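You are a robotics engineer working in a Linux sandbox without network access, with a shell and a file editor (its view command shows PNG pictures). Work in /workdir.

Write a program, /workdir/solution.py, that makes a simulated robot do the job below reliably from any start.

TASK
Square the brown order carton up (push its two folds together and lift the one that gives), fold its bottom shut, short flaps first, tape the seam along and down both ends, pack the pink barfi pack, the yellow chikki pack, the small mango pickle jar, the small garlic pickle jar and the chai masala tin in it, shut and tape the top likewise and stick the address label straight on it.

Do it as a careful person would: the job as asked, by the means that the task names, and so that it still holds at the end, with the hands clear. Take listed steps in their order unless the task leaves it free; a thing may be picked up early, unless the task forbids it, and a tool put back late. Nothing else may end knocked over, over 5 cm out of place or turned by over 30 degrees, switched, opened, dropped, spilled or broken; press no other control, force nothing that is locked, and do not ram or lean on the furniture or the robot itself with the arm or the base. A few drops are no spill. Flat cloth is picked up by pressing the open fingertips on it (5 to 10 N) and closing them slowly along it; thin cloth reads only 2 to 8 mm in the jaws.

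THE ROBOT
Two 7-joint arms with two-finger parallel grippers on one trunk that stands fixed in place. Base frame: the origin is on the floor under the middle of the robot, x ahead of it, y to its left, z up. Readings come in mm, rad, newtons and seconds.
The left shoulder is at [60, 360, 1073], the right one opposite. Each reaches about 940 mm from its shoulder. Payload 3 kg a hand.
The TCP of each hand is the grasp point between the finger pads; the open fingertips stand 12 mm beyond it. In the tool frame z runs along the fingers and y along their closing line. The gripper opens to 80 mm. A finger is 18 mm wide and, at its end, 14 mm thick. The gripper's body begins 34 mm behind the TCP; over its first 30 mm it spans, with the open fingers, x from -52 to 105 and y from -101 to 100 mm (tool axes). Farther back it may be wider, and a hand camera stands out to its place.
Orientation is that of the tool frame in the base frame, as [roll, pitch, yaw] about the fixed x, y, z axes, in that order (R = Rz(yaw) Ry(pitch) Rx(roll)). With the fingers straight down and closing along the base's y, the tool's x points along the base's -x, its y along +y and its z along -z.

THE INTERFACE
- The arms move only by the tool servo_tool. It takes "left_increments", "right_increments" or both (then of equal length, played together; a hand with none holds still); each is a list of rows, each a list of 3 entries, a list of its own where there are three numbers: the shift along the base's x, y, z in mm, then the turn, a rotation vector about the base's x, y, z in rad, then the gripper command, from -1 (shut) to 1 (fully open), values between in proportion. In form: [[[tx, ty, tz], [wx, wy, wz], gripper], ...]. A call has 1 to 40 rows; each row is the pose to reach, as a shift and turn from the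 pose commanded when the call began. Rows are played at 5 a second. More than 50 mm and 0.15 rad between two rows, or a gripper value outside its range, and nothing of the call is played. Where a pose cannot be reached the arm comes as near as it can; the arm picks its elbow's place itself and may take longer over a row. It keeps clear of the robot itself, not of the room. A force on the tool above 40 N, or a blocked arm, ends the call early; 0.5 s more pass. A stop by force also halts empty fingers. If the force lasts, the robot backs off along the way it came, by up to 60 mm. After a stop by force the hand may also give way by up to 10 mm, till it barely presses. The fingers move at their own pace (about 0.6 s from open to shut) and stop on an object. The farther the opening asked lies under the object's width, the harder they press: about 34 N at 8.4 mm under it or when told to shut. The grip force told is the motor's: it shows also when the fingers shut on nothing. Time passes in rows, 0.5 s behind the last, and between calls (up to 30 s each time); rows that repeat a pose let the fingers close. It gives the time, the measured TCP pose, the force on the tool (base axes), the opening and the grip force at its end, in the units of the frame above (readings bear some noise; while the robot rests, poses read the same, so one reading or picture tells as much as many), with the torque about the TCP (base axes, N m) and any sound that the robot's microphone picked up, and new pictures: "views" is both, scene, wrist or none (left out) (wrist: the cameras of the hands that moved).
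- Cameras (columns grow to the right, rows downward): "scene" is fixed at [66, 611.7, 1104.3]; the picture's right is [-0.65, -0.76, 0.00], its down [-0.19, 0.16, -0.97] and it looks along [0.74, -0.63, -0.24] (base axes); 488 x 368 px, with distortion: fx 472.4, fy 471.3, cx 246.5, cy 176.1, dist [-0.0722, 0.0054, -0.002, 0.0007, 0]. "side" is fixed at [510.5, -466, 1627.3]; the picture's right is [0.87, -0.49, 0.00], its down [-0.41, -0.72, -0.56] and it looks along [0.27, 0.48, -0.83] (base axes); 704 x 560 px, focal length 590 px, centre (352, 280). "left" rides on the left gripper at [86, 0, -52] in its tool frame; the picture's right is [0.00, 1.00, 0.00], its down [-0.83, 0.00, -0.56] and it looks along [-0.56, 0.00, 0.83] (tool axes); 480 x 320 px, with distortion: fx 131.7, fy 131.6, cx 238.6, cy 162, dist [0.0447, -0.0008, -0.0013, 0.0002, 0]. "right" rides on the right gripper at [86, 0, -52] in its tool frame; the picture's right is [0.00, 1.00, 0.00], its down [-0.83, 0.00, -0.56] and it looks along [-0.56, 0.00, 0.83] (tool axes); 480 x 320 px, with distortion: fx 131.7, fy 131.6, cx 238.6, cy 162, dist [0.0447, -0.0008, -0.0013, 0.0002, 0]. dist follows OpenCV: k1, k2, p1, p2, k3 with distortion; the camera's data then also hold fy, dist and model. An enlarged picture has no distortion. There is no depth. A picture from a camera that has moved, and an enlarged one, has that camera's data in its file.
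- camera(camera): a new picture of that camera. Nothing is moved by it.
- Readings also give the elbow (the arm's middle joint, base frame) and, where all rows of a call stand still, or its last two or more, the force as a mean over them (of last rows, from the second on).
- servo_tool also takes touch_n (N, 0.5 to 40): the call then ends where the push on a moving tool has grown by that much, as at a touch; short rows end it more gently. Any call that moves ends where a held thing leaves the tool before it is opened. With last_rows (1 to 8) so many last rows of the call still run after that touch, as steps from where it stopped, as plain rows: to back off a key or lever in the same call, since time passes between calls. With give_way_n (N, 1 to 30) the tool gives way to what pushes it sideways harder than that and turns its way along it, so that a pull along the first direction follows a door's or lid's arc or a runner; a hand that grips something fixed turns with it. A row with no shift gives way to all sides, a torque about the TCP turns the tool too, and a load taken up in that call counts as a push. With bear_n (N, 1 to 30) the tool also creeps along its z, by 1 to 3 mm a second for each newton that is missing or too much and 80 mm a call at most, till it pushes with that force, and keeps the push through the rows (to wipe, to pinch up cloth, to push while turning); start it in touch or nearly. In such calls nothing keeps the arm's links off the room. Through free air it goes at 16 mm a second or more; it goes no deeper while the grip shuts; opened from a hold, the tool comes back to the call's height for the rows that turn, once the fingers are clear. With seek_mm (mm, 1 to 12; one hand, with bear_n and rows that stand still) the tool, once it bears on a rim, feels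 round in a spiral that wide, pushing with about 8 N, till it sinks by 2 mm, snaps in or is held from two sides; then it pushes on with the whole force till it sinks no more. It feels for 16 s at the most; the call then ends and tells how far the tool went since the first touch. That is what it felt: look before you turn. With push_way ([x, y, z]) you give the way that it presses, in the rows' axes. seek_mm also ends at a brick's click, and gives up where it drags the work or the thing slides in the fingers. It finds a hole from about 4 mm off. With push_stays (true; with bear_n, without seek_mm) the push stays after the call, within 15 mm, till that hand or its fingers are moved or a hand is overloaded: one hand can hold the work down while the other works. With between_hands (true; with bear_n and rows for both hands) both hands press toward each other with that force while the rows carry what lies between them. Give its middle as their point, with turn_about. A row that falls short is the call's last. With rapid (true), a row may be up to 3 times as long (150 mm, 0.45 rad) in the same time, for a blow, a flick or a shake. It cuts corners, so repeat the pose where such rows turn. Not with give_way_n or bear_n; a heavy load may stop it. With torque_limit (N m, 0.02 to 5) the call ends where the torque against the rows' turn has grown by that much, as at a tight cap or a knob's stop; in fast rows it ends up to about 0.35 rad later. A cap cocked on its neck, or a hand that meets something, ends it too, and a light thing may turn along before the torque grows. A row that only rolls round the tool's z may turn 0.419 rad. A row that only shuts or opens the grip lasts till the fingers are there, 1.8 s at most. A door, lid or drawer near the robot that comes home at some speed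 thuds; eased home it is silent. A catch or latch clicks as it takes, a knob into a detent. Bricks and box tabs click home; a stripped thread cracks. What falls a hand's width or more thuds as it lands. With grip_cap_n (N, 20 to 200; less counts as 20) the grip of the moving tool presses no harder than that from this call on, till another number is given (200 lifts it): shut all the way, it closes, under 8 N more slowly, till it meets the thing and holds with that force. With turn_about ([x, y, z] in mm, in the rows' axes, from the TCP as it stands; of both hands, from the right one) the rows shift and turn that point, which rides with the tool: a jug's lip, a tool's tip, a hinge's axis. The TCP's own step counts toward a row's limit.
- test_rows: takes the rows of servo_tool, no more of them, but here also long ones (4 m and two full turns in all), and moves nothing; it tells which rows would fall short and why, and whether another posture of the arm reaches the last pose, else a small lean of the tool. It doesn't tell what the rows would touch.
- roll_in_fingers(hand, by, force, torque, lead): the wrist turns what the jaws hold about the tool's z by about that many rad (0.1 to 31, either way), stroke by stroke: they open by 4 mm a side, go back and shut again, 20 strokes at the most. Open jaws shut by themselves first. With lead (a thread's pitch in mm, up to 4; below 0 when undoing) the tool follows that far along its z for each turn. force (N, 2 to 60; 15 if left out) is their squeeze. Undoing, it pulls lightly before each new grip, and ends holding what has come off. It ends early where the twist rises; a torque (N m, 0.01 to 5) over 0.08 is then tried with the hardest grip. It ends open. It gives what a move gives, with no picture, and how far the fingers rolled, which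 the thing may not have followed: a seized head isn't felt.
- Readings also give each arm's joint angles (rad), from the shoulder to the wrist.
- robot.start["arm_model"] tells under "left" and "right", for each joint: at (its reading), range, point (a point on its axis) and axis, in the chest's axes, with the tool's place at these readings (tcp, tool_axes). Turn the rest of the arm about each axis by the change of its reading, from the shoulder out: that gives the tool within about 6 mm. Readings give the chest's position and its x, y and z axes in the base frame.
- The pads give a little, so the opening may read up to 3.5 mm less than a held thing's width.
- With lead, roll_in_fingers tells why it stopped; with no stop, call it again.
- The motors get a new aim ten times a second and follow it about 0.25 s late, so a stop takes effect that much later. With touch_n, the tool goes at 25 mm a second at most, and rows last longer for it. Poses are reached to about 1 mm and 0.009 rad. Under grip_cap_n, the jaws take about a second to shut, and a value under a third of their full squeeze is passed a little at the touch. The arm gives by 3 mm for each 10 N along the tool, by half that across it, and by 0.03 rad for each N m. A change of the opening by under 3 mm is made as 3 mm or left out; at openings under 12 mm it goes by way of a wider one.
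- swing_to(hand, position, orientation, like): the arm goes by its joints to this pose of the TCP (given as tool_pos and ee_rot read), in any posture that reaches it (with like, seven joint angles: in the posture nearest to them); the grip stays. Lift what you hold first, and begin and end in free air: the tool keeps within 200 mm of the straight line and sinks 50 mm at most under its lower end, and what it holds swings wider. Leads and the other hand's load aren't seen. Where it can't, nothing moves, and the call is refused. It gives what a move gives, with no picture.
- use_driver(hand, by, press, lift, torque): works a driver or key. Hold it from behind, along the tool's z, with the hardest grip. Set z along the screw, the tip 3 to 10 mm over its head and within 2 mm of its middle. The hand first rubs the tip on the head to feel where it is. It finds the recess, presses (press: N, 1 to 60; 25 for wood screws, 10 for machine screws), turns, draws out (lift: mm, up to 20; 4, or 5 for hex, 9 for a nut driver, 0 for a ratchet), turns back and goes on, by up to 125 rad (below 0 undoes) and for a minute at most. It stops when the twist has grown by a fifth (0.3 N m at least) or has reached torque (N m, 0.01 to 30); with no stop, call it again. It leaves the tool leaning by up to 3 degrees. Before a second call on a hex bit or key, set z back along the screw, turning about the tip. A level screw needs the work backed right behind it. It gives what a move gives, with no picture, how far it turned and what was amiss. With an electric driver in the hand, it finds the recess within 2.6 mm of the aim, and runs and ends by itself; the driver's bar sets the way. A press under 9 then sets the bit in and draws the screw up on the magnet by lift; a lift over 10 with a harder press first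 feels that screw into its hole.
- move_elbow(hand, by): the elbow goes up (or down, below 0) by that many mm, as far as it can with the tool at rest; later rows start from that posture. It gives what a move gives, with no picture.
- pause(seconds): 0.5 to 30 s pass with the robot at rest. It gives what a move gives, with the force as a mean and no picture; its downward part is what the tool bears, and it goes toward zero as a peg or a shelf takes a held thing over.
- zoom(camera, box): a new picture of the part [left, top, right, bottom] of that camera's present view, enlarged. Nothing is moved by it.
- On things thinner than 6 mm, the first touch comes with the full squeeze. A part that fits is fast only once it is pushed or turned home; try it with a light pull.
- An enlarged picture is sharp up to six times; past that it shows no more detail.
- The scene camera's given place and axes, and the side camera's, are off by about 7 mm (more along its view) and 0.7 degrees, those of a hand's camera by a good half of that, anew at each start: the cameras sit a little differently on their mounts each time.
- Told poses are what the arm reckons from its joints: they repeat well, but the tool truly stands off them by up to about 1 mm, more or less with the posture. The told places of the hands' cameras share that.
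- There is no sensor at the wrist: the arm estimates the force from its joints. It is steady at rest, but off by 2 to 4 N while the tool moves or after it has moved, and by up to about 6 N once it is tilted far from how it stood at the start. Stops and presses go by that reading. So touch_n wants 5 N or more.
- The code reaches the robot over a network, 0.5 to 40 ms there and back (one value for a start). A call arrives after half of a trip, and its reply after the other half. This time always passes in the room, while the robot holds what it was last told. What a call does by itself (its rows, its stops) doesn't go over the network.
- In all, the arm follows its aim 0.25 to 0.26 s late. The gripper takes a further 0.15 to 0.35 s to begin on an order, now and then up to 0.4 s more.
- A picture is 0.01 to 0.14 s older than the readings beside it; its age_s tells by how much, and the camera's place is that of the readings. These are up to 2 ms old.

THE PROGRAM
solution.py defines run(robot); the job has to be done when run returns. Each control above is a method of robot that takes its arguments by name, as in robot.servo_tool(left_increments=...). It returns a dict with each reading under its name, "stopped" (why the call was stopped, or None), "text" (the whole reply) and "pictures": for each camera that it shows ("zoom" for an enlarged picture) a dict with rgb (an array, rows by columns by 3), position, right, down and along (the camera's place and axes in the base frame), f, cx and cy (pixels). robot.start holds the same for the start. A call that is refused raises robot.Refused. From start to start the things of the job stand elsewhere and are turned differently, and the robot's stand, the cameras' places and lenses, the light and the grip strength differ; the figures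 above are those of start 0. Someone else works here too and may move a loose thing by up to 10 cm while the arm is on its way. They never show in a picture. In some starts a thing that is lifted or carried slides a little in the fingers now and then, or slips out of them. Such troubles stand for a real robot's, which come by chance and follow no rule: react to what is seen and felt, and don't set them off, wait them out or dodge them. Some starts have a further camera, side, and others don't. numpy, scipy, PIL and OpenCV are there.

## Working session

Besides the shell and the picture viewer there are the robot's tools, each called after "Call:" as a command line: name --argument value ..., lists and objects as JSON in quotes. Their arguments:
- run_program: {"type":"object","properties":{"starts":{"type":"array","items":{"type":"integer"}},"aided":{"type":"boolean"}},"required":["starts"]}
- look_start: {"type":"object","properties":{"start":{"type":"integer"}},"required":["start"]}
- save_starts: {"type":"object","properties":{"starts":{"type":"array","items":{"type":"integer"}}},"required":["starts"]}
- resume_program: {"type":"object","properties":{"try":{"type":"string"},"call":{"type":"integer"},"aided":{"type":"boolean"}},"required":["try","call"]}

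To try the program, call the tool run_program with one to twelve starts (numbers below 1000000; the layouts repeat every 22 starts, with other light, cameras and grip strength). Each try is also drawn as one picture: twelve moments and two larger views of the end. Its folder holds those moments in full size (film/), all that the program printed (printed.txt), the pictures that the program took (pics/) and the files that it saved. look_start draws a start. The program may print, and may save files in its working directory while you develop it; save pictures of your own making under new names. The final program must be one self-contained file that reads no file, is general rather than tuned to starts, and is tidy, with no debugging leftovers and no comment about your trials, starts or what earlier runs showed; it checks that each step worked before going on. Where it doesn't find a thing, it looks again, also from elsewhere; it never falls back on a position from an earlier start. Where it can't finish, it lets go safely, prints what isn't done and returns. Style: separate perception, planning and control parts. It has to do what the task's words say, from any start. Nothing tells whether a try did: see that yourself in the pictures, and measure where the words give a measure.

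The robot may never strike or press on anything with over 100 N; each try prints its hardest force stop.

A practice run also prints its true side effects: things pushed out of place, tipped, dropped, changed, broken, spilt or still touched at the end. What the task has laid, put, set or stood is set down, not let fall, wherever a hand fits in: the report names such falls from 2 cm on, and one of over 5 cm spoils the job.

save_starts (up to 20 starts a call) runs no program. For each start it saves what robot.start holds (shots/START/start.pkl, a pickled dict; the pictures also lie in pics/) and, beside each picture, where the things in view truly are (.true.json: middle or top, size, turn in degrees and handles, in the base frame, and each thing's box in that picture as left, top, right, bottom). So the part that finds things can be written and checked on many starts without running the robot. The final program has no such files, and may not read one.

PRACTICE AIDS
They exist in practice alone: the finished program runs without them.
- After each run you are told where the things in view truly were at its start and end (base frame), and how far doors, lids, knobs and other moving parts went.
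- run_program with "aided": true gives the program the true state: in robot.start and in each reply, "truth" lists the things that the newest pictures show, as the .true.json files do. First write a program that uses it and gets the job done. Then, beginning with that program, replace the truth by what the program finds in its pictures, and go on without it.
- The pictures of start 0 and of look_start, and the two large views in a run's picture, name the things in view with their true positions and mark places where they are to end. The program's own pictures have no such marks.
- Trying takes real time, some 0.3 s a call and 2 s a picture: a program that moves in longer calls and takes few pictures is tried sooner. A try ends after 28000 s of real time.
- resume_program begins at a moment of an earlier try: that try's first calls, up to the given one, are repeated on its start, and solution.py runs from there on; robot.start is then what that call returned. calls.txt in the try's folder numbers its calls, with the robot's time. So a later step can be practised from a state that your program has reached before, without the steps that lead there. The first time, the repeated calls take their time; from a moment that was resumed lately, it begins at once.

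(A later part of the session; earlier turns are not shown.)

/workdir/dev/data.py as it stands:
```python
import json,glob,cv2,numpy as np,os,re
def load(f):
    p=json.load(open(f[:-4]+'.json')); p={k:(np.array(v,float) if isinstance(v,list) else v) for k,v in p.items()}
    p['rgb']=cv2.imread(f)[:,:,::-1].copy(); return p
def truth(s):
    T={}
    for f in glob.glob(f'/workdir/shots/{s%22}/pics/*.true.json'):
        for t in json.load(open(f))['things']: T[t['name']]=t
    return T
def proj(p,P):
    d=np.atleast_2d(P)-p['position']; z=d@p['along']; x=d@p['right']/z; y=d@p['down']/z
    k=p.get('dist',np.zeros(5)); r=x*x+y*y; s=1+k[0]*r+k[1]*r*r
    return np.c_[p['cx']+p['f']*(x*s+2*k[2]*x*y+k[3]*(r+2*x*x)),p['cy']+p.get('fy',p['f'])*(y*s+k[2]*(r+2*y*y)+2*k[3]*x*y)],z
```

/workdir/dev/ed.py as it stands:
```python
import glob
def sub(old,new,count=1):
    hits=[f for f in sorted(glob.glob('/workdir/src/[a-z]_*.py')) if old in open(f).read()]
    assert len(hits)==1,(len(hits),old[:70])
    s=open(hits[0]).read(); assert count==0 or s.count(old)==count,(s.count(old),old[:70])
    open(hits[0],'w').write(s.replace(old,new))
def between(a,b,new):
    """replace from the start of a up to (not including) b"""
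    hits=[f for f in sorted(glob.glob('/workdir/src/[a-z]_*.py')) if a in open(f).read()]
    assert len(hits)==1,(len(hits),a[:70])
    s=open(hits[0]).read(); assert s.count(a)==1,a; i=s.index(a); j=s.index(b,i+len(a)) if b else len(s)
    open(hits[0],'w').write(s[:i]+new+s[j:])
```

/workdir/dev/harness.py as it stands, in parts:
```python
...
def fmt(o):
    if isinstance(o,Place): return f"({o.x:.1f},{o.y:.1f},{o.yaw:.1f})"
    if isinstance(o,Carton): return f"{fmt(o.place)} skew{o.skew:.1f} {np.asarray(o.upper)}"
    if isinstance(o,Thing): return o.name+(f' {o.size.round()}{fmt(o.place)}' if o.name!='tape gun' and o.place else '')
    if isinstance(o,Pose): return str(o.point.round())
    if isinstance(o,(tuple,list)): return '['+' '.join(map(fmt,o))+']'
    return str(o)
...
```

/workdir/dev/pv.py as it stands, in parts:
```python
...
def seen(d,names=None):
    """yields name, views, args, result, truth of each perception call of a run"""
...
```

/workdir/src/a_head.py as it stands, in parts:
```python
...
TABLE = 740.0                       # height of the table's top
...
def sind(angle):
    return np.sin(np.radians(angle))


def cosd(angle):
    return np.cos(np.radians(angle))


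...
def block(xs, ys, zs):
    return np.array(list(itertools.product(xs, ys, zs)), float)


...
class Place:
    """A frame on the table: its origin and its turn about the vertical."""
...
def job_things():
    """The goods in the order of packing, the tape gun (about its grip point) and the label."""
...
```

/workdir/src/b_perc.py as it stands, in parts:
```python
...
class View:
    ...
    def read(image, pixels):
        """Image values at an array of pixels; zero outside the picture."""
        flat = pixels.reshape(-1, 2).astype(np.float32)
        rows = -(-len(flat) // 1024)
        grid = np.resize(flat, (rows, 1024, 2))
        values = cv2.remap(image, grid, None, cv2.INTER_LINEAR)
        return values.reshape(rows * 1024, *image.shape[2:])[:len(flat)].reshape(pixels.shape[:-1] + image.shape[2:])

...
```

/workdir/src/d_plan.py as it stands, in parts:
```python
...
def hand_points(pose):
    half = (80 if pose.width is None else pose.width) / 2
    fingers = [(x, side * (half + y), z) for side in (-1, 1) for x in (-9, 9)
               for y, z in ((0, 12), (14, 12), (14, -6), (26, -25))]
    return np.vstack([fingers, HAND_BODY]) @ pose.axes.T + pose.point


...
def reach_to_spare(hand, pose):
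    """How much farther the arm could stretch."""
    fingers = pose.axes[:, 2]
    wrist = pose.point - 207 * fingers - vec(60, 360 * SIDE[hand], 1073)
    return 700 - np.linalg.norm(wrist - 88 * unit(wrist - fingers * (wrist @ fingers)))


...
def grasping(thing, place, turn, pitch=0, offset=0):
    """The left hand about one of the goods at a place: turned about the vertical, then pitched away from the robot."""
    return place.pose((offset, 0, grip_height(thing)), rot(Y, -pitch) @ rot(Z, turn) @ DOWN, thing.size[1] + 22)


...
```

View /workdir/runs/116_start61/film.png

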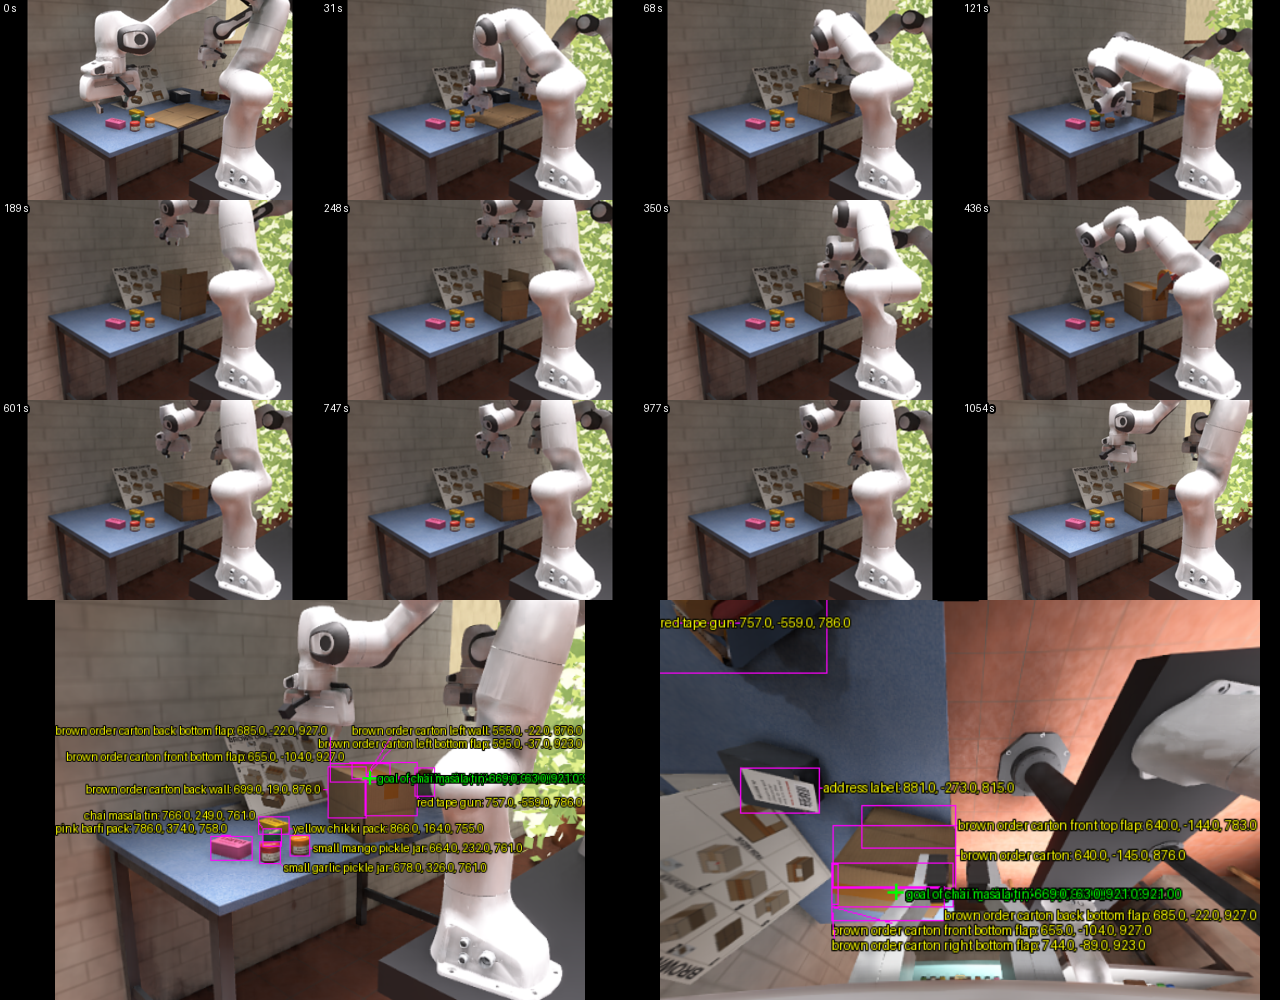

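```bash
cd /workdir/dev; python3 - <<'E'
import glob,cv2,numpy as np
fs=sorted(glob.glob('/workdir/runs/116_start61/pics/*right.png'))
import re
fs=[f for f in fs if 195<int(f.split('/')[-1][:3])<235][:6]
print([f[-13:] for f in fs])
ims=[cv2.resize(cv2.imread(f),(720,480),interpolation=cv2.INTER_CUBIC) for f in fs[2:6]]
cv2.imwrite('/tmp/a.png',np.vstack([np.hstack(ims[:2]),np.hstack(ims[2:])]))
E
grep -n "tape gun ->" ../runs/116_start61/log.txt | head -6; sed -n 250,256p ../src/a_head.py; sed -n 1,90p ../src/c_find.py
```

```text
['218_right.png', '221_right.png', '223_right.png', '226_right.png', '229_right.png', '232_right.png']
13:  find_thing tape gun -> (704.4,-538.3,8.7) |  | pics [11, 12, 14, 15] 0.3s
122:  find_thing tape gun -> (704.9,-538.4,8.9) |  | pics [120, 123] 0.1s
127:  find_thing tape gun -> (704.7,-538.9,8.8) |  | pics [126] 0.0s
194:  find_thing tape gun -> None |  | pics [188, 191] 0.1s
198:  find_thing tape gun -> None |  | pics [194, 196] 0.1s
201:  find_thing tape gun -> None |  | pics [198, 200] 0.2s
def overturned(gun):
    """The tape gun with its side plate up."""
    return replace(gun, colour="grey", shape=[part * (1, -1, -1) + 56 * Z for part in gun.shape])


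def feeder_under(label):
    return Thing("label feeder", "dark", [block((-33, 85), (-60, 60), (0, 75))], label.place)


def evidence(views, colour, points):
    """How well points show a colour, as the mean over the views that hold them."""
    total, count = 0.0, 0.0
    for view in views:
        pixels = view.project(points)
        held = view.holds(pixels)
        total, count = total + held * view.read(view.shows(colour), pixels), count + held
    return total / np.maximum(count, 1)


def search(views, marks, around, spans, step, turn):
    """The place near a given one where the marks, (colour, points, weight) each, are seen best."""
    for steps in ((step, step, turn), (step / 3, step / 3, turn / 3)):
        xs, ys, yaws = (np.arange(-int(span / s), int(span / s) + 1) * s for span, s in zip(spans, steps))
        shifts = block(xs, ys, [0])
        scores = np.array([sum(weight * evidence(views, colour, around.shifted(yaw=yaw).world(points) + shifts[:, None]).mean(axis=1)
                               for colour, points, weight in marks) for yaw in yaws])
        scores -= 1e-4 * (np.linalg.norm(shifts, axis=1) + np.abs(yaws)[:, None])
        i, j = np.unravel_index(np.argmax(scores), scores.shape)
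        around = Place(*(around.xy + shifts[j, :2]), around.yaw + yaws[i])
        spans = (step, step, min(turn, spans[2]))
    return around, scores[i, j]


def border(half_x, half_y, height, count=4):
    """Points along a level rectangle."""
    along = np.linspace(-1, 1, count)
    return np.unique(np.vstack([block(along, (-1, 1), [1]), block((-1, 1), along, [1])]), axis=0) * (half_x, half_y, height)


def marks_of(thing):
    """Where a thing shows its colour from above, and where beside it that colour ends."""
    top = np.vstack(thing.shape)[:, 2].max()
    if thing.is_gun:
        handle = [("red", block(np.linspace(-100, -10, 6), [0], [40]), 0.3), ("red", block((-90, -50), (-32, 32), [40]), -0.25)]
        if thing.colour == "grey":
            plate = np.vstack([block((15, 65, 110), (-35, 8), [top]), [(145, 5, top), (175, 22, top)]])
            return handle + [("grey", plate, 0.4), ("grey", block((20, 160), (-65, 50), [0]), -0.4),
                             ("orange", drum(84, -27, 46, [51], 12)[7:12], 0.25), ("red", block((74, 94), [-54], [51]), 0.1)]
        hub = drum(84, 27, 28, [53], 8)
        return handle + [("red", hub, 0.4), ("grey", hub, -0.4), ("orange", drum(84, 27, 46, [53], 8), 0.35)]
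    if thing.is_round:
        return [(thing.colour, np.vstack([drum(0, 0, r, [top], 8) for r in (13, 22)]), 1.0),
                (thing.colour, drum(0, 0, 42, [top], 12), -1.0)]
    x, y = thing.size[:2] / 2
    return [(thing.colour, border(x - 5, y - 5, top, 5), 1.0), (thing.colour, border(x + 12, y + 12, top, 5), -0.8)]


def find_thing(views, thing, around, spans):
    """The place of a thing within the spans (x, y, yaw) about a place, or None."""
    spans = (*spans[:2], 0 if thing.is_round else spans[2])
    place, score = search(views, marks_of(thing), around, spans, 12, 12)
    if score < (0.7 if thing.is_gun and len(views) > 1 else 0.3):       # half a gun looks alike on either side
        return None
    matched, found = fit_thing(views, replace(thing, place=place), (8, 8, 6 if spans[2] else 0.1), (8, 4, 2))
    return found.place if matched > 0.35 else None


def fit_thing(views, thing, spread, reaches):
    """The share of a thing's outline that can be matched near its place, and the thing as it then lies."""
    colours = ("white", "not white") if thing.colour == "white" else ("not table", "table")
    values, errors, matched = fit_outline(lambda v: replace(thing, place=Place(*v)).parts(),
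                                          (*thing.place.xy, thing.place.yaw), spread, views, *colours, 5, reaches)
    place = Place(*values[:2], thing.place.yaw if thing.is_round else values[2])
    return matched * (errors[:2].max() < 2), replace(thing, place=place)


def find_fallen(views, thing, span):
    """One of the goods as it lies after a fall, so far from its place at the most; or None."""
    spots = [search(views, marks_of(lie), thing.place, (span, span, 0 if lie.is_round else 84), 12, 12) for lie in lies(thing)]
    spot, score = max(spots, key=lambda spot: spot[1])
    if score < 0.2:
        return None
    guesses = [replace(lie, place=replace(spot, yaw=turn)) for lie in lies(thing)
               for turn in ((thing.place.yaw,) if lie.is_round else range(-90, 90, 30))]
    matched, found = max((fit_thing(views, guess, (15, 15, 15), (16, 8, 4, 2)) for guess in guesses), key=lambda fit: fit[0])
    return found if matched > 0.35 else None


def print_is_up(view, thing):
    """The top of each of the goods bears print; its underside shows no more than a sheen, or pickle through glass."""
    spots = block(np.linspace(-1, 1, 41), np.linspace(-1, 1, 41), [3])
    spots = spots[np.hypot(*spots.T[:2]) < 1] * thing.size / 3
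    logs = np.log(view.read(view.rgb, view.project(thing.place.world(spots))) + 20)
    x, y, level = spots.T
    smooth = np.column_stack([level, x, y, x * x, x * y, y * y])
    return (logs - smooth @ np.linalg.lstsq(smooth, logs, rcond=None)[0]).std(axis=0).max() > 0.1
```

View /tmp/a.png

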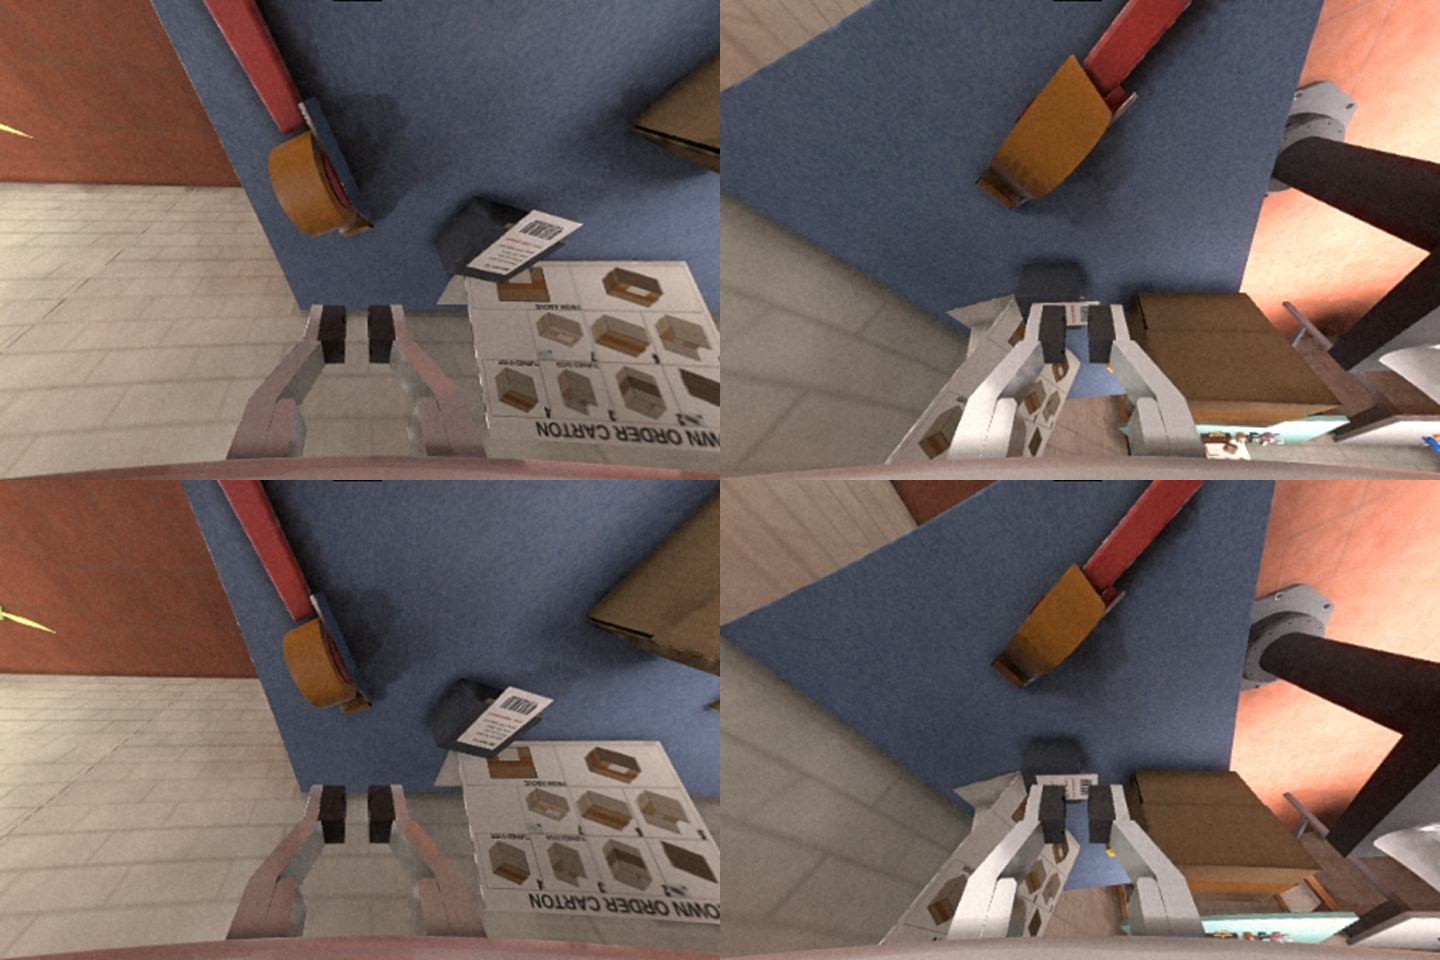

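```bash
cd /workdir/dev; grep -n "chikki" ../runs/116_start40/log.txt | cut -c1-170 | head -8; sed -n 1,61p ../src/d_plan.py; sed -n 82,107p ../src/d_plan.py; grep -n "def thing_views" -A22 ../src/d_plan.py
```

```text
11:  find_thing chikki pack -> (885.9,264.5,29.5) |  | pics [11, 12, 14, 15] 0.7s
15:  plan_packing -> [[chai masala tin [54. 54. 42.](734.9,230.1,0.0) Slot(x=-17, side=-1, lean=0)] [mango pickle jar [54. 54. 43.](636.4,245.0,0.0) Slot(x=-17, side=1, l
314:  find_thing chikki pack [90. 50. 30.](885.9,264.5,29.5) -> (884.7,263.2,29.1) |  | pics [310] 0.0s
318:  find_thing chikki pack [90. 50. 30.](884.7,263.2,29.1) -> None |  | pics [312] 0.0s
321:  find_thing chikki pack [90. 50. 30.](884.7,263.2,29.1) -> (951.5,329.6,28.6) |  | pics [315] 0.0s
324:  find_thing chikki pack [90. 50. 30.](951.5,329.6,28.6) -> (951.9,330.0,27.8) |  | pics [318] 0.0s
325:!! the chikki pack has been moved
340:  find_thing chikki pack [90. 50. 30.](951.9,330.0,27.8) -> (951.7,329.7,27.8) |  | pics [331] 0.0s


# ====================================================================== planning
# A station is a dict of poses, by hand, that are to be reached at the same time.

TIPS = (0, 0, 12)                   # the fingertips in the tool frame
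LENS = (86, 0, -52)                 # the hand's camera
SNUG = 21                           # so far along the tape gun's handle, a finger lies against its roll
ROLLER = (SNUG - 190, -33, -2)      # the gun's roller when it is held there
DOWN = frame(-Z, -X)                # fingers down, camera toward the robot
CAMERA_LEFT, CAMERA_RIGHT = rot(Z, -90) @ DOWN, rot(Z, 90) @ DOWN
TABLE_TOP = Place(0, 0, 0)
REST = {"left": TABLE_TOP.pose((520, 300, 340), CAMERA_LEFT), "right": TABLE_TOP.pose((520, -380, 340), CAMERA_RIGHT)}
POSTURE = {hand: vec(0.1 * side, -0.27, 0, 2.33, 0, 1.07, -1.55) for hand, side in SIDE.items()}
LANE = 29.5                         # how far off the seam a hand fits in the carton, camera and all
LABEL_ASIDE = -43                   # the label goes beside the seam
BUTT = -88                          # so far along it, the handle's end is held
PITCHES = (0, 15, 22, 30, 36)       # of the fingers that take one of the goods
PEEL = 38                           # pitch of the fingers that take the label
HAND_BODY = np.vstack([
    block((-19, 0, 19), np.linspace(-100, 100, 15), (-34, -58, -83, -108)),
    block((-52, -29), (-17, 17), (-44, -80)),
    [(x, y, z) for x, z in ((100, -51), (113, -70), (93, -84), (80, -64)) for y in (-12, 12)],
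    drum(0, 0, 45, (-110, -145, -180, -215, -250), 12)])


def hand_points(pose):
    half = (80 if pose.width is None else pose.width) / 2
    fingers = [(x, side * (half + y), z) for side in (-1, 1) for x in (-9, 9)
               for y, z in ((0, 12), (14, 12), (14, -6), (26, -25))]
    return np.vstack([fingers, HAND_BODY]) @ pose.axes.T + pose.point


def footprint(carton, place):
    half = carton.panels().reshape(-1, 3).max(axis=0)
    return place.world(border(half[0], half[1], 0, 15))


def as_thing(carton, place):
    """The carton at a place as one solid block."""
    corners = carton.panels().reshape(-1, 3)
    half, height = corners.max(axis=0), np.ptp(corners[:, 2])
    return Thing("carton", "card", [block((-half[0], half[0]), (-half[1], half[1]), (0, height))], place)


def clearance(points, things):
    """Least distance from points to the things, each part of which counts as a solid column."""
    points, least = points[points[:, 2] < TABLE + 300], 100.0
    for thing in things if len(points) else ():
        local = thing.place.local(points)
        for part in thing.shape:
            low, high = part.min(axis=0), part.max(axis=0)
            away, half = np.abs(local - (low + high) / 2)[:, :2], (high - low)[:2] / 2
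            if len(part) > 8:
                beside = np.linalg.norm(away, axis=1) - half[0]
            else:
                beside = (away - half).max(axis=1)
            least = min(least, np.maximum(beside, local[:, 2] - high[2]).min())
    return least


def room(stations, things):
    """The least that is to spare at these stations, in reach or to the things."""
    poses = [entry for station in stations for entry in station.items()]
    return min(min(reach_to_spare(*entry) for entry in poses) + 5,
               clearance(np.vstack([hand_points(pose) for _, pose in poses]), things))


def choose(options, room_of, enough=10):
    """The first option that has room enough, else the one with the most."""
    best, most = None, -np.inf
    for option in options:
        spare = room_of(option)
        if spare >= enough:
            return option
        if spare > most:
            best, most = option, spare
    if most < 0:
        raise Trouble("there is no room for the hands")
    return best


def places(xs, ys, yaws, near):
    """A grid of places, those nearest to a given one first."""
    return sorted((Place(*values) for values in block(xs, ys, yaws)), key=near.off)


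133:def thing_views(hand, thing, others, missed=0, fallen=False):
134-    """Poses from which a hand sees a thing; they are higher and from other sides after each time that it was missed."""
135-    corners = np.vstack(thing.parts())
136-    top = vec(*(corners.min(axis=0) + corners.max(axis=0))[:2] / 2, corners[:, 2].max())
137-    sights = {"tape gun": ((0, 120, 220), (70, 90, 220)), "address label": ((0, 160, 170), (50, 140, 190))}.get(
138-        thing.name, ((180, 0, 200), (-35, 130, 150), (-150, 130, 150))[:3 if missed or fallen else 1])
139-    poses = [looking(top, heading, back, height + 45 * missed) for heading, back, height in sights]
140-    return [choose((within_reach(hand, pose.raised(up)) for up in range(0, 200, 15)),
141-                   lambda pose: clearance(hand_points(pose), others), 20) for pose in poses]
142-
143-
144-def folds_pushed(base, angle, gap=0):
145-    """Both hands at the folds of the lying carton, whose lower wall is at base, with its walls at that angle."""
146-    def ease(angles, values):
147-        return np.interp(angle, angles, values)
148-
149-    press = ease((2, 10, 20, 35, 90), (14, 11, 5, 1.5, 1)) - gap
150-    heave = ease((12, 30, 65, 80), (0, 1.8, 1.8, 0))
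151-    fold = HALF_LONG * Y + rot(X, -heave) @ vec(0, -2 * (HALF_LONG + HALF_WIDE * cosd(angle)) - BOARD * sind(angle),
152-                                                BOARD + 2 * HALF_WIDE * sind(angle))
153-    lean = ease((40, 65), (0, 14))
154-    axes = rot(X, -lean) @ CAMERA_LEFT
155-    tip, stub = axes @ vec(-9, 0, 12), axes @ vec(-52, 0, -44)
```

```bash
cd /workdir; cat > dev/ld.py <<'E'
import glob
exec(''.join(open(f).read() for f in sorted(glob.glob('/workdir/src/[a-z]_*.py'))))
E
python3 - <<'E'
exec(open('/workdir/dev/ld.py').read())
goods,gun,label=job_things()
for t in goods[1:4]:
  print(t.name)
  for pitch in (22,30,36,45,55,65):
    o=[]
    for y in (100,200,330,450):
      for off in (0,-15,-28)[:1 if t.is_round else 3]:
        x=700
        while reach_to_spare('left',grasping(t,Place(x,y,0),-180,pitch,off))+5>0: x+=2
        o.append(x)
    print(pitch,o,round(hand_points(grasping(t,Place(x,y,0),-180,pitch,0))[:,2].min()-TABLE))
E
grep -h "has been moved" -B3 runs/09[4-9]*/log.txt runs/1*/log.txt | grep find_thing | sed 's/|.*//' | grep -v None | awk 'NR%1==0' | cut -c13-120 | sort | uniq | awk '{print}' | python3 -c "
import sys,re
for l in sys.stdin:
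    m=re.findall(r'\(([-\d.]+),([-\d.]+),([-\d.]+)\)',l)
    if len(m)==2 and abs(float(m[0][0])-float(m[1][0]))+abs(float(m[0][1])-float(m[1][1]))>20: print(l.split('[')[0],m)
"
```

```text
chai masala tin
22 [868, 896, 910, 906] 22
30 [884, 910, 926, 922] 21
36 [892, 920, 934, 930] 21
45 [900, 926, 942, 936] 21
55 [902, 926, 940, 936] 19
65 [902, 922, 928, 928] 7
barfi pack
22 [866, 882, 894, 894, 908, 922, 910, 924, 938, 906, 920, 934] 16
30 [882, 898, 910, 910, 924, 938, 924, 940, 952, 920, 936, 948] 15
36 [890, 906, 918, 918, 932, 946, 932, 948, 960, 928, 944, 956] 15
45 [898, 914, 926, 924, 940, 952, 940, 954, 968, 936, 950, 964] 15
55 [900, 916, 928, 924, 940, 952, 938, 952, 966, 934, 948, 962] 13
65 [900, 914, 928, 918, 934, 946, 926, 940, 954, 924, 940, 952] 1
chikki pack
22 [866, 880, 894, 894, 908, 922, 910, 924, 938, 904, 920, 932] 13
30 [882, 896, 910, 908, 924, 936, 924, 940, 952, 920, 934, 948] 12
36 [890, 904, 918, 916, 932, 944, 932, 948, 960, 928, 942, 956] 12
45 [898, 912, 926, 924, 938, 952, 938, 954, 966, 934, 950, 962] 12
55 [900, 914, 928, 924, 938, 952, 936, 952, 964, 932, 948, 960] 10
65 [898, 912, 926, 918, 932, 946, 924, 940, 952, 924, 938, 952] -2
```

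```bash
cd /workdir; grep -l "turn_over" runs/*/log.txt; cat dev/pv.py | head -40; grep -n "^COLOURS" -A14 src/*.py | cut -c1-170;  grep -n "tape gun ->" runs/116_start61/log.txt | cut -c1-100 | sed -n '4,16p'
```

```text
runs/088_start18/log.txt
runs/089_start18/log.txt
runs/111_start47/log.txt
from data import *
import time,pickle
RESUME=None; UNTIL=99; HALT=1
exec(''.join(open(f).read() for f in sorted(glob.glob('/workdir/src/[a-z]_*.py'))))
_h=open('/workdir/dev/harness.py').read(); exec(_h[:_h.index('def LOG')]+_h[_h.index('def tcarton'):_h.index('def watch')])
np.set_printoptions(precision=1,suppress=True,linewidth=200)
def draw(view,parts,inside='card',outside='table',k=2,reach=3,spacing=9):
    im=cv2.resize(view.rgb[:,:,::-1].astype(np.uint8),None,fx=k,fy=k,interpolation=cv2.INTER_CUBIC)
    w,px,n=outline(view,parts,spacing)
    if len(px):
        o,f=find_edges(view,px,n,inside,outside,reach)
        for p,nn,oo,ff in zip(px,n,o,f):
            q=((p+.5)*k-.5); cv2.circle(im,tuple(int(x*16) for x in q),16,(0,255,0) if ff else (0,0,255),-1,cv2.LINE_AA,4)
            if ff: cv2.line(im,tuple(int(x*16) for x in q),tuple(int(x*16) for x in q+nn*oo*k*5),(255,255,255),1,cv2.LINE_AA,4)
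    return im
def sheet(ims,cols):
    H=max(i.shape[0] for i in ims); W=max(i.shape[1] for i in ims)
    ims=[np.pad(i,((0,H-i.shape[0]),(0,W-i.shape[1]),(0,0))) for i in ims]; ims+=[np.zeros((H,W,3),np.uint8)]*(-len(ims)%cols)
    cv2.imwrite('/tmp/a.png',np.vstack([np.hstack(ims[i:i+cols]) for i in range(0,len(ims),cols)]))
def loadall(f):
    o=[]
    if not os.path.exists(f): return o
    with open(f,'rb') as h:
        while True:
            try: o.append(pickle.load(h))
            except EOFError: return o
def seen(d,names=None):
    """yields name, views, args, result, truth of each perception call of a run"""
    calls=[int(l.split()[0]) for l in open(d+'/calls.txt') if l.split()[-1] in('camera','zoom')]
    files=sorted((f for f in glob.glob(d+'/pics/*.png') if not f.split('/')[-1].startswith('000')),key=lambda f:int(f.split('/')[-1].split('_')[0]))
    F=dict(zip(calls[::-1],files[::-1]))
    for name,cams,a,r,T in loadall(d+'/seen.pk'):
        if names and name not in names: continue
        views=[]; C={}
        for call,mount,cast in cams:
            f=F[call]; h=f.split('_')[-1][:-4]
            if h not in C: C[h]=Camera(); C[h].mount=mount; C[h].cast=cast
            v=View(load(f),C[h]); v.call=call; views.append(v)
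        yield name,views,thaw(a,{}),thaw(r,{}),T
src/b_perc.py:6:COLOURS = {                         # ranges of hue and of saturation in that plane
src/b_perc.py-7-    "card": ((-88, -42), (0.17, 1.3)),
src/b_perc.py-8-    "orange": ((-73, -35), (0.42, 9)),
src/b_perc.py-9-    "red": ((-35, 10), (0.34, 9)),
src/b_perc.py-10-    "pink": ((13, 50), (0.36, 9)),
src/b_perc.py-11-    "green": ((-175, -105), (0.22, 9)),
src/b_perc.py-12-    "yellow": ((-98, -71), (0.8, 9)),
src/b_perc.py-13-}
src/b_perc.py-14-HUE_FROM_CARD = {"green": (-130, -45), "yellow": (-45, -11), "orange": (-11, 32), "red": (32, 64), "pink": (64, 120)}
src/b_perc.py-15-
src/b_perc.py-16-
src/b_perc.py-17-def ramp(value, low, high):
src/b_perc.py-18-    return np.clip((value - low) / (high - low), 0, 1)
src/b_perc.py-19-
src/b_perc.py-20-
194:  find_thing tape gun -> None |  | pics [188, 191] 0.1s
198:  find_thing tape gun -> None |  | pics [194, 196] 0.1s
201:  find_thing tape gun -> None |  | pics [198, 200] 0.2s
204:  find_thing tape gun -> None |  | pics [202, 204] 0.4s
207:  find_thing tape gun -> None |  | pics [206, 208] 0.5s
211:  find_thing tape gun -> None |  | pics [210, 213] 0.0s
215:  find_thing tape gun -> None |  | pics [216, 218] 0.1s
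218:  find_thing tape gun -> None |  | pics [220, 222] 0.2s
221:  find_thing tape gun -> None |  | pics [224, 226] 0.3s
224:  find_thing tape gun -> None |  | pics [228, 230] 0.6s
239:  find_thing tape gun -> None |  | pics [240, 243] 0.0s
243:  find_thing tape gun -> None |  | pics [246, 248] 0.1s
246:  find_thing tape gun -> None |  | pics [250, 252] 0.2s
```

```bash
cd /workdir/dev; python3 - <<'E'
from ed import *
sub('''def find_fallen(views, thing, span):''','''def find_gun_on_edge(views, around):
    """The place of a tape gun that stands with its roll upright, or None."""
    tread = np.array([(84 + 54 * sind(angle), y, 60 + 54 * cosd(angle)) for angle in (-40, -15, 15, 40) for y in (-14, 14)])
    marks = [("red", block(np.linspace(-80, 0, 5), [0], [35]), 0.4), ("red", block((-70, -30), (-35, 35), [35]), -0.3),
             ("orange", tread, 0.6), ("orange", tread * (1, 4, 1), -0.3)]
    place, score = search(views, marks, around, (216, 216, 180), 12, 12)
    return place if score > 0.75 else None


def find_fallen(views, thing, span):''')
E
cat > z1.py <<'E'
from pv import *
_s=search
def search(*a):
    r=_s(*a); SC.append(r); return r
SC=[]
import pv; pv.search=search
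for d in ['116_start61','111_start47','088_start18','089_start18','111_start52']:
    n=0
    for name,views,a,r,T in seen('/workdir/runs/'+d,['find_thing']):
        if a[0].name=='tape gun' and len(views)==2:
            n+=1
            if n>9: break
            t=time.time(); p=find_gun_on_edge(views,a[1]); print(d,[v.call for v in views],a[0].colour,fmt(r),'edge',fmt(SC[-1][0]),round(SC[-1][1],2),round(time.time()-t,1))
E
python3 z1.py 2>&1 | tail -40
```

```text
116_start61 [188, 191] red None edge (713.9,-583.2,24.9) 0.84 0.2
116_start61 [194, 196] red None edge (705.9,-571.2,20.9) 1.0 0.2
116_start61 [198, 200] red None edge (705.9,-571.2,20.9) 1.0 0.2
116_start61 [202, 204] red None edge (705.9,-571.2,20.9) 1.0 0.2
116_start61 [206, 208] red None edge (705.9,-575.2,20.9) 1.0 0.2
116_start61 [210, 213] grey None edge (705.9,-579.2,16.9) 0.98 0.2
116_start61 [216, 218] grey None edge (705.9,-583.2,20.9) 1.0 0.2
116_start61 [220, 222] grey None edge (705.9,-583.2,20.9) 1.0 0.2
111_start47 [119, 122] red (799.0,-475.3,-11.8) edge (782.2,-471.5,-11.8) 0.77 0.2
111_start47 [151, 154] red None edge (741.7,-552.1,12.2) 0.55 0.2
111_start47 [157, 159] red None edge (729.7,-556.1,12.2) 0.58 0.2
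111_start47 [161, 163] red None edge (729.7,-556.1,12.2) 0.57 0.2
111_start47 [165, 167] red None edge (737.7,-556.1,8.2) 0.55 0.2
111_start47 [169, 171] red None edge (725.7,-560.1,12.2) 0.57 0.2
111_start47 [173, 176] grey (739.2,-544.2,24.5) edge (733.7,-560.1,12.2) 0.57 0.2
111_start47 [179, 182] grey (738.4,-543.9,24.1) edge (723.2,-560.2,12.5) 0.53 0.2
111_start47 [195, 198] red (650.5,-513.0,91.0) edge (645.0,-524.0,98.0) 0.67 0.2
088_start18 [204, 207] red None edge (565.0,-483.0,-42.0) 0.4 0.2
088_start18 [210, 212] red None edge (561.0,-523.0,-46.0) 0.38 0.2
088_start18 [214, 216] red None edge (705.0,-603.0,30.0) 0.34 0.2
088_start18 [218, 220] red None edge (689.0,-607.0,42.0) 0.45 0.2
088_start18 [222, 224] red None edge (693.0,-611.0,42.0) 0.46 0.2
088_start18 [226, 229] grey None edge (565.0,-495.0,-42.0) 0.4 0.2
088_start18 [232, 234] grey (682.4,-605.6,58.0) edge (809.0,-675.0,114.0) 0.4 0.2
088_start18 [236, 238] grey (683.3,-605.0,58.4) edge (678.4,-617.6,50.0) 0.47 0.2
089_start18 [204, 207] red None edge (565.0,-483.0,-42.0) 0.4 0.2
089_start18 [210, 212] red None edge (565.0,-519.0,-42.0) 0.37 0.2
089_start18 [214, 216] red None edge (825.0,-663.0,118.0) 0.38 0.2
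089_start18 [218, 220] red None edge (689.0,-607.0,42.0) 0.45 0.2
089_start18 [222, 224] red None edge (693.0,-611.0,42.0) 0.47 0.2
089_start18 [226, 229] grey None edge (565.0,-495.0,-42.0) 0.4 0.2
089_start18 [232, 234] grey (682.3,-605.5,58.0) edge (725.0,-639.0,58.0) 0.37 0.2
089_start18 [236, 238] grey (683.6,-605.0,58.4) edge (678.3,-617.5,50.0) 0.46 0.2
089_start18 [250, 253] red (648.9,-510.3,90.4) edge (641.0,-520.0,98.0) 0.68 0.2
111_start52 [130, 133] red (698.3,-480.6,-2.9) edge (682.1,-472.4,0.7) 0.75 0.2
111_start52 [162, 165] red (687.2,-494.6,-5.3) edge (680.7,-490.0,1.1) 0.71 0.2
111_start52 [168, 171] red (687.0,-494.4,-5.3) edge (671.2,-490.6,-1.3) 0.75 0.2
111_start52 [228, 231] red (707.1,-480.5,-2.9) edge (687.0,-474.4,-5.3) 0.76 0.3
111_start52 [499, 502] red (706.8,-480.7,-3.0) edge (691.1,-472.5,-2.9) 0.76 0.2
111_start52 [559, 562] red (707.1,-480.2,-2.8) edge (690.8,-472.7,1.0) 0.76 0.2
```

```bash
cd /workdir; wc -l src/*; ls dev | head -100; ls runs | tail -20
```

```text
  256 src/a_head.py
  201 src/b_perc.py
  197 src/c_find.py
  455 src/d_plan.py
  147 src/e_ctrl.py
  721 src/f_job.py
 1977 total
base.py
build.py
col.py
data.py
e.py
e1.py
e10.py
e11.py
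e12.py
e13.py
e14.py
e15.py
e16.py
e17.py
e18.py
e19.py
e2.py
e20.py
e21.py
e22.py
e23.py
e24.py
e25.py
e26.py
e27.py
e28.py
e29.py
e3.py
e4.py
e5.py
e6.py
e7.py
e8.py
e9.py
ed.py
ff.sh
final_094.py
g1.py
g2.py
g3.py
harness.py
k1.py
k2.py
kin.py
lay.py
ld.py
lg.py
lib.py
mk.sh
mont.py
p1.py
plantest.py
pv.py
q1.py
q2.py
q3.py
q4.py
q5.py
r1.py
s1.py
sol_v1.py
sq.py
t1.py
t10.py
t11.py
t12.py
t2.py
t3.py
t4.py
t5.py
t6.py
t7.py
t8.py
t9.py
tr.py
v1.py
v2.py
v3.py
viz.py
x1.py
x10.py
x11.py
x12.py
x13.py
x14.py
x2.py
x3.py
x4.py
x5.py
x6.py
x7.py
x8.py
x9.py
y1.py
y2.py
y3.py
y4.py
y5.py
y6.py
y7.py
111_start34
111_start40
111_start46
111_start47
111_start52
111_start53
111_start54
111_start55
112_start40
113_start40
114_start40
115_start40
116_start40
116_start56
116_start57
116_start58
116_start59
116_start60
116_start61
116_start62
```

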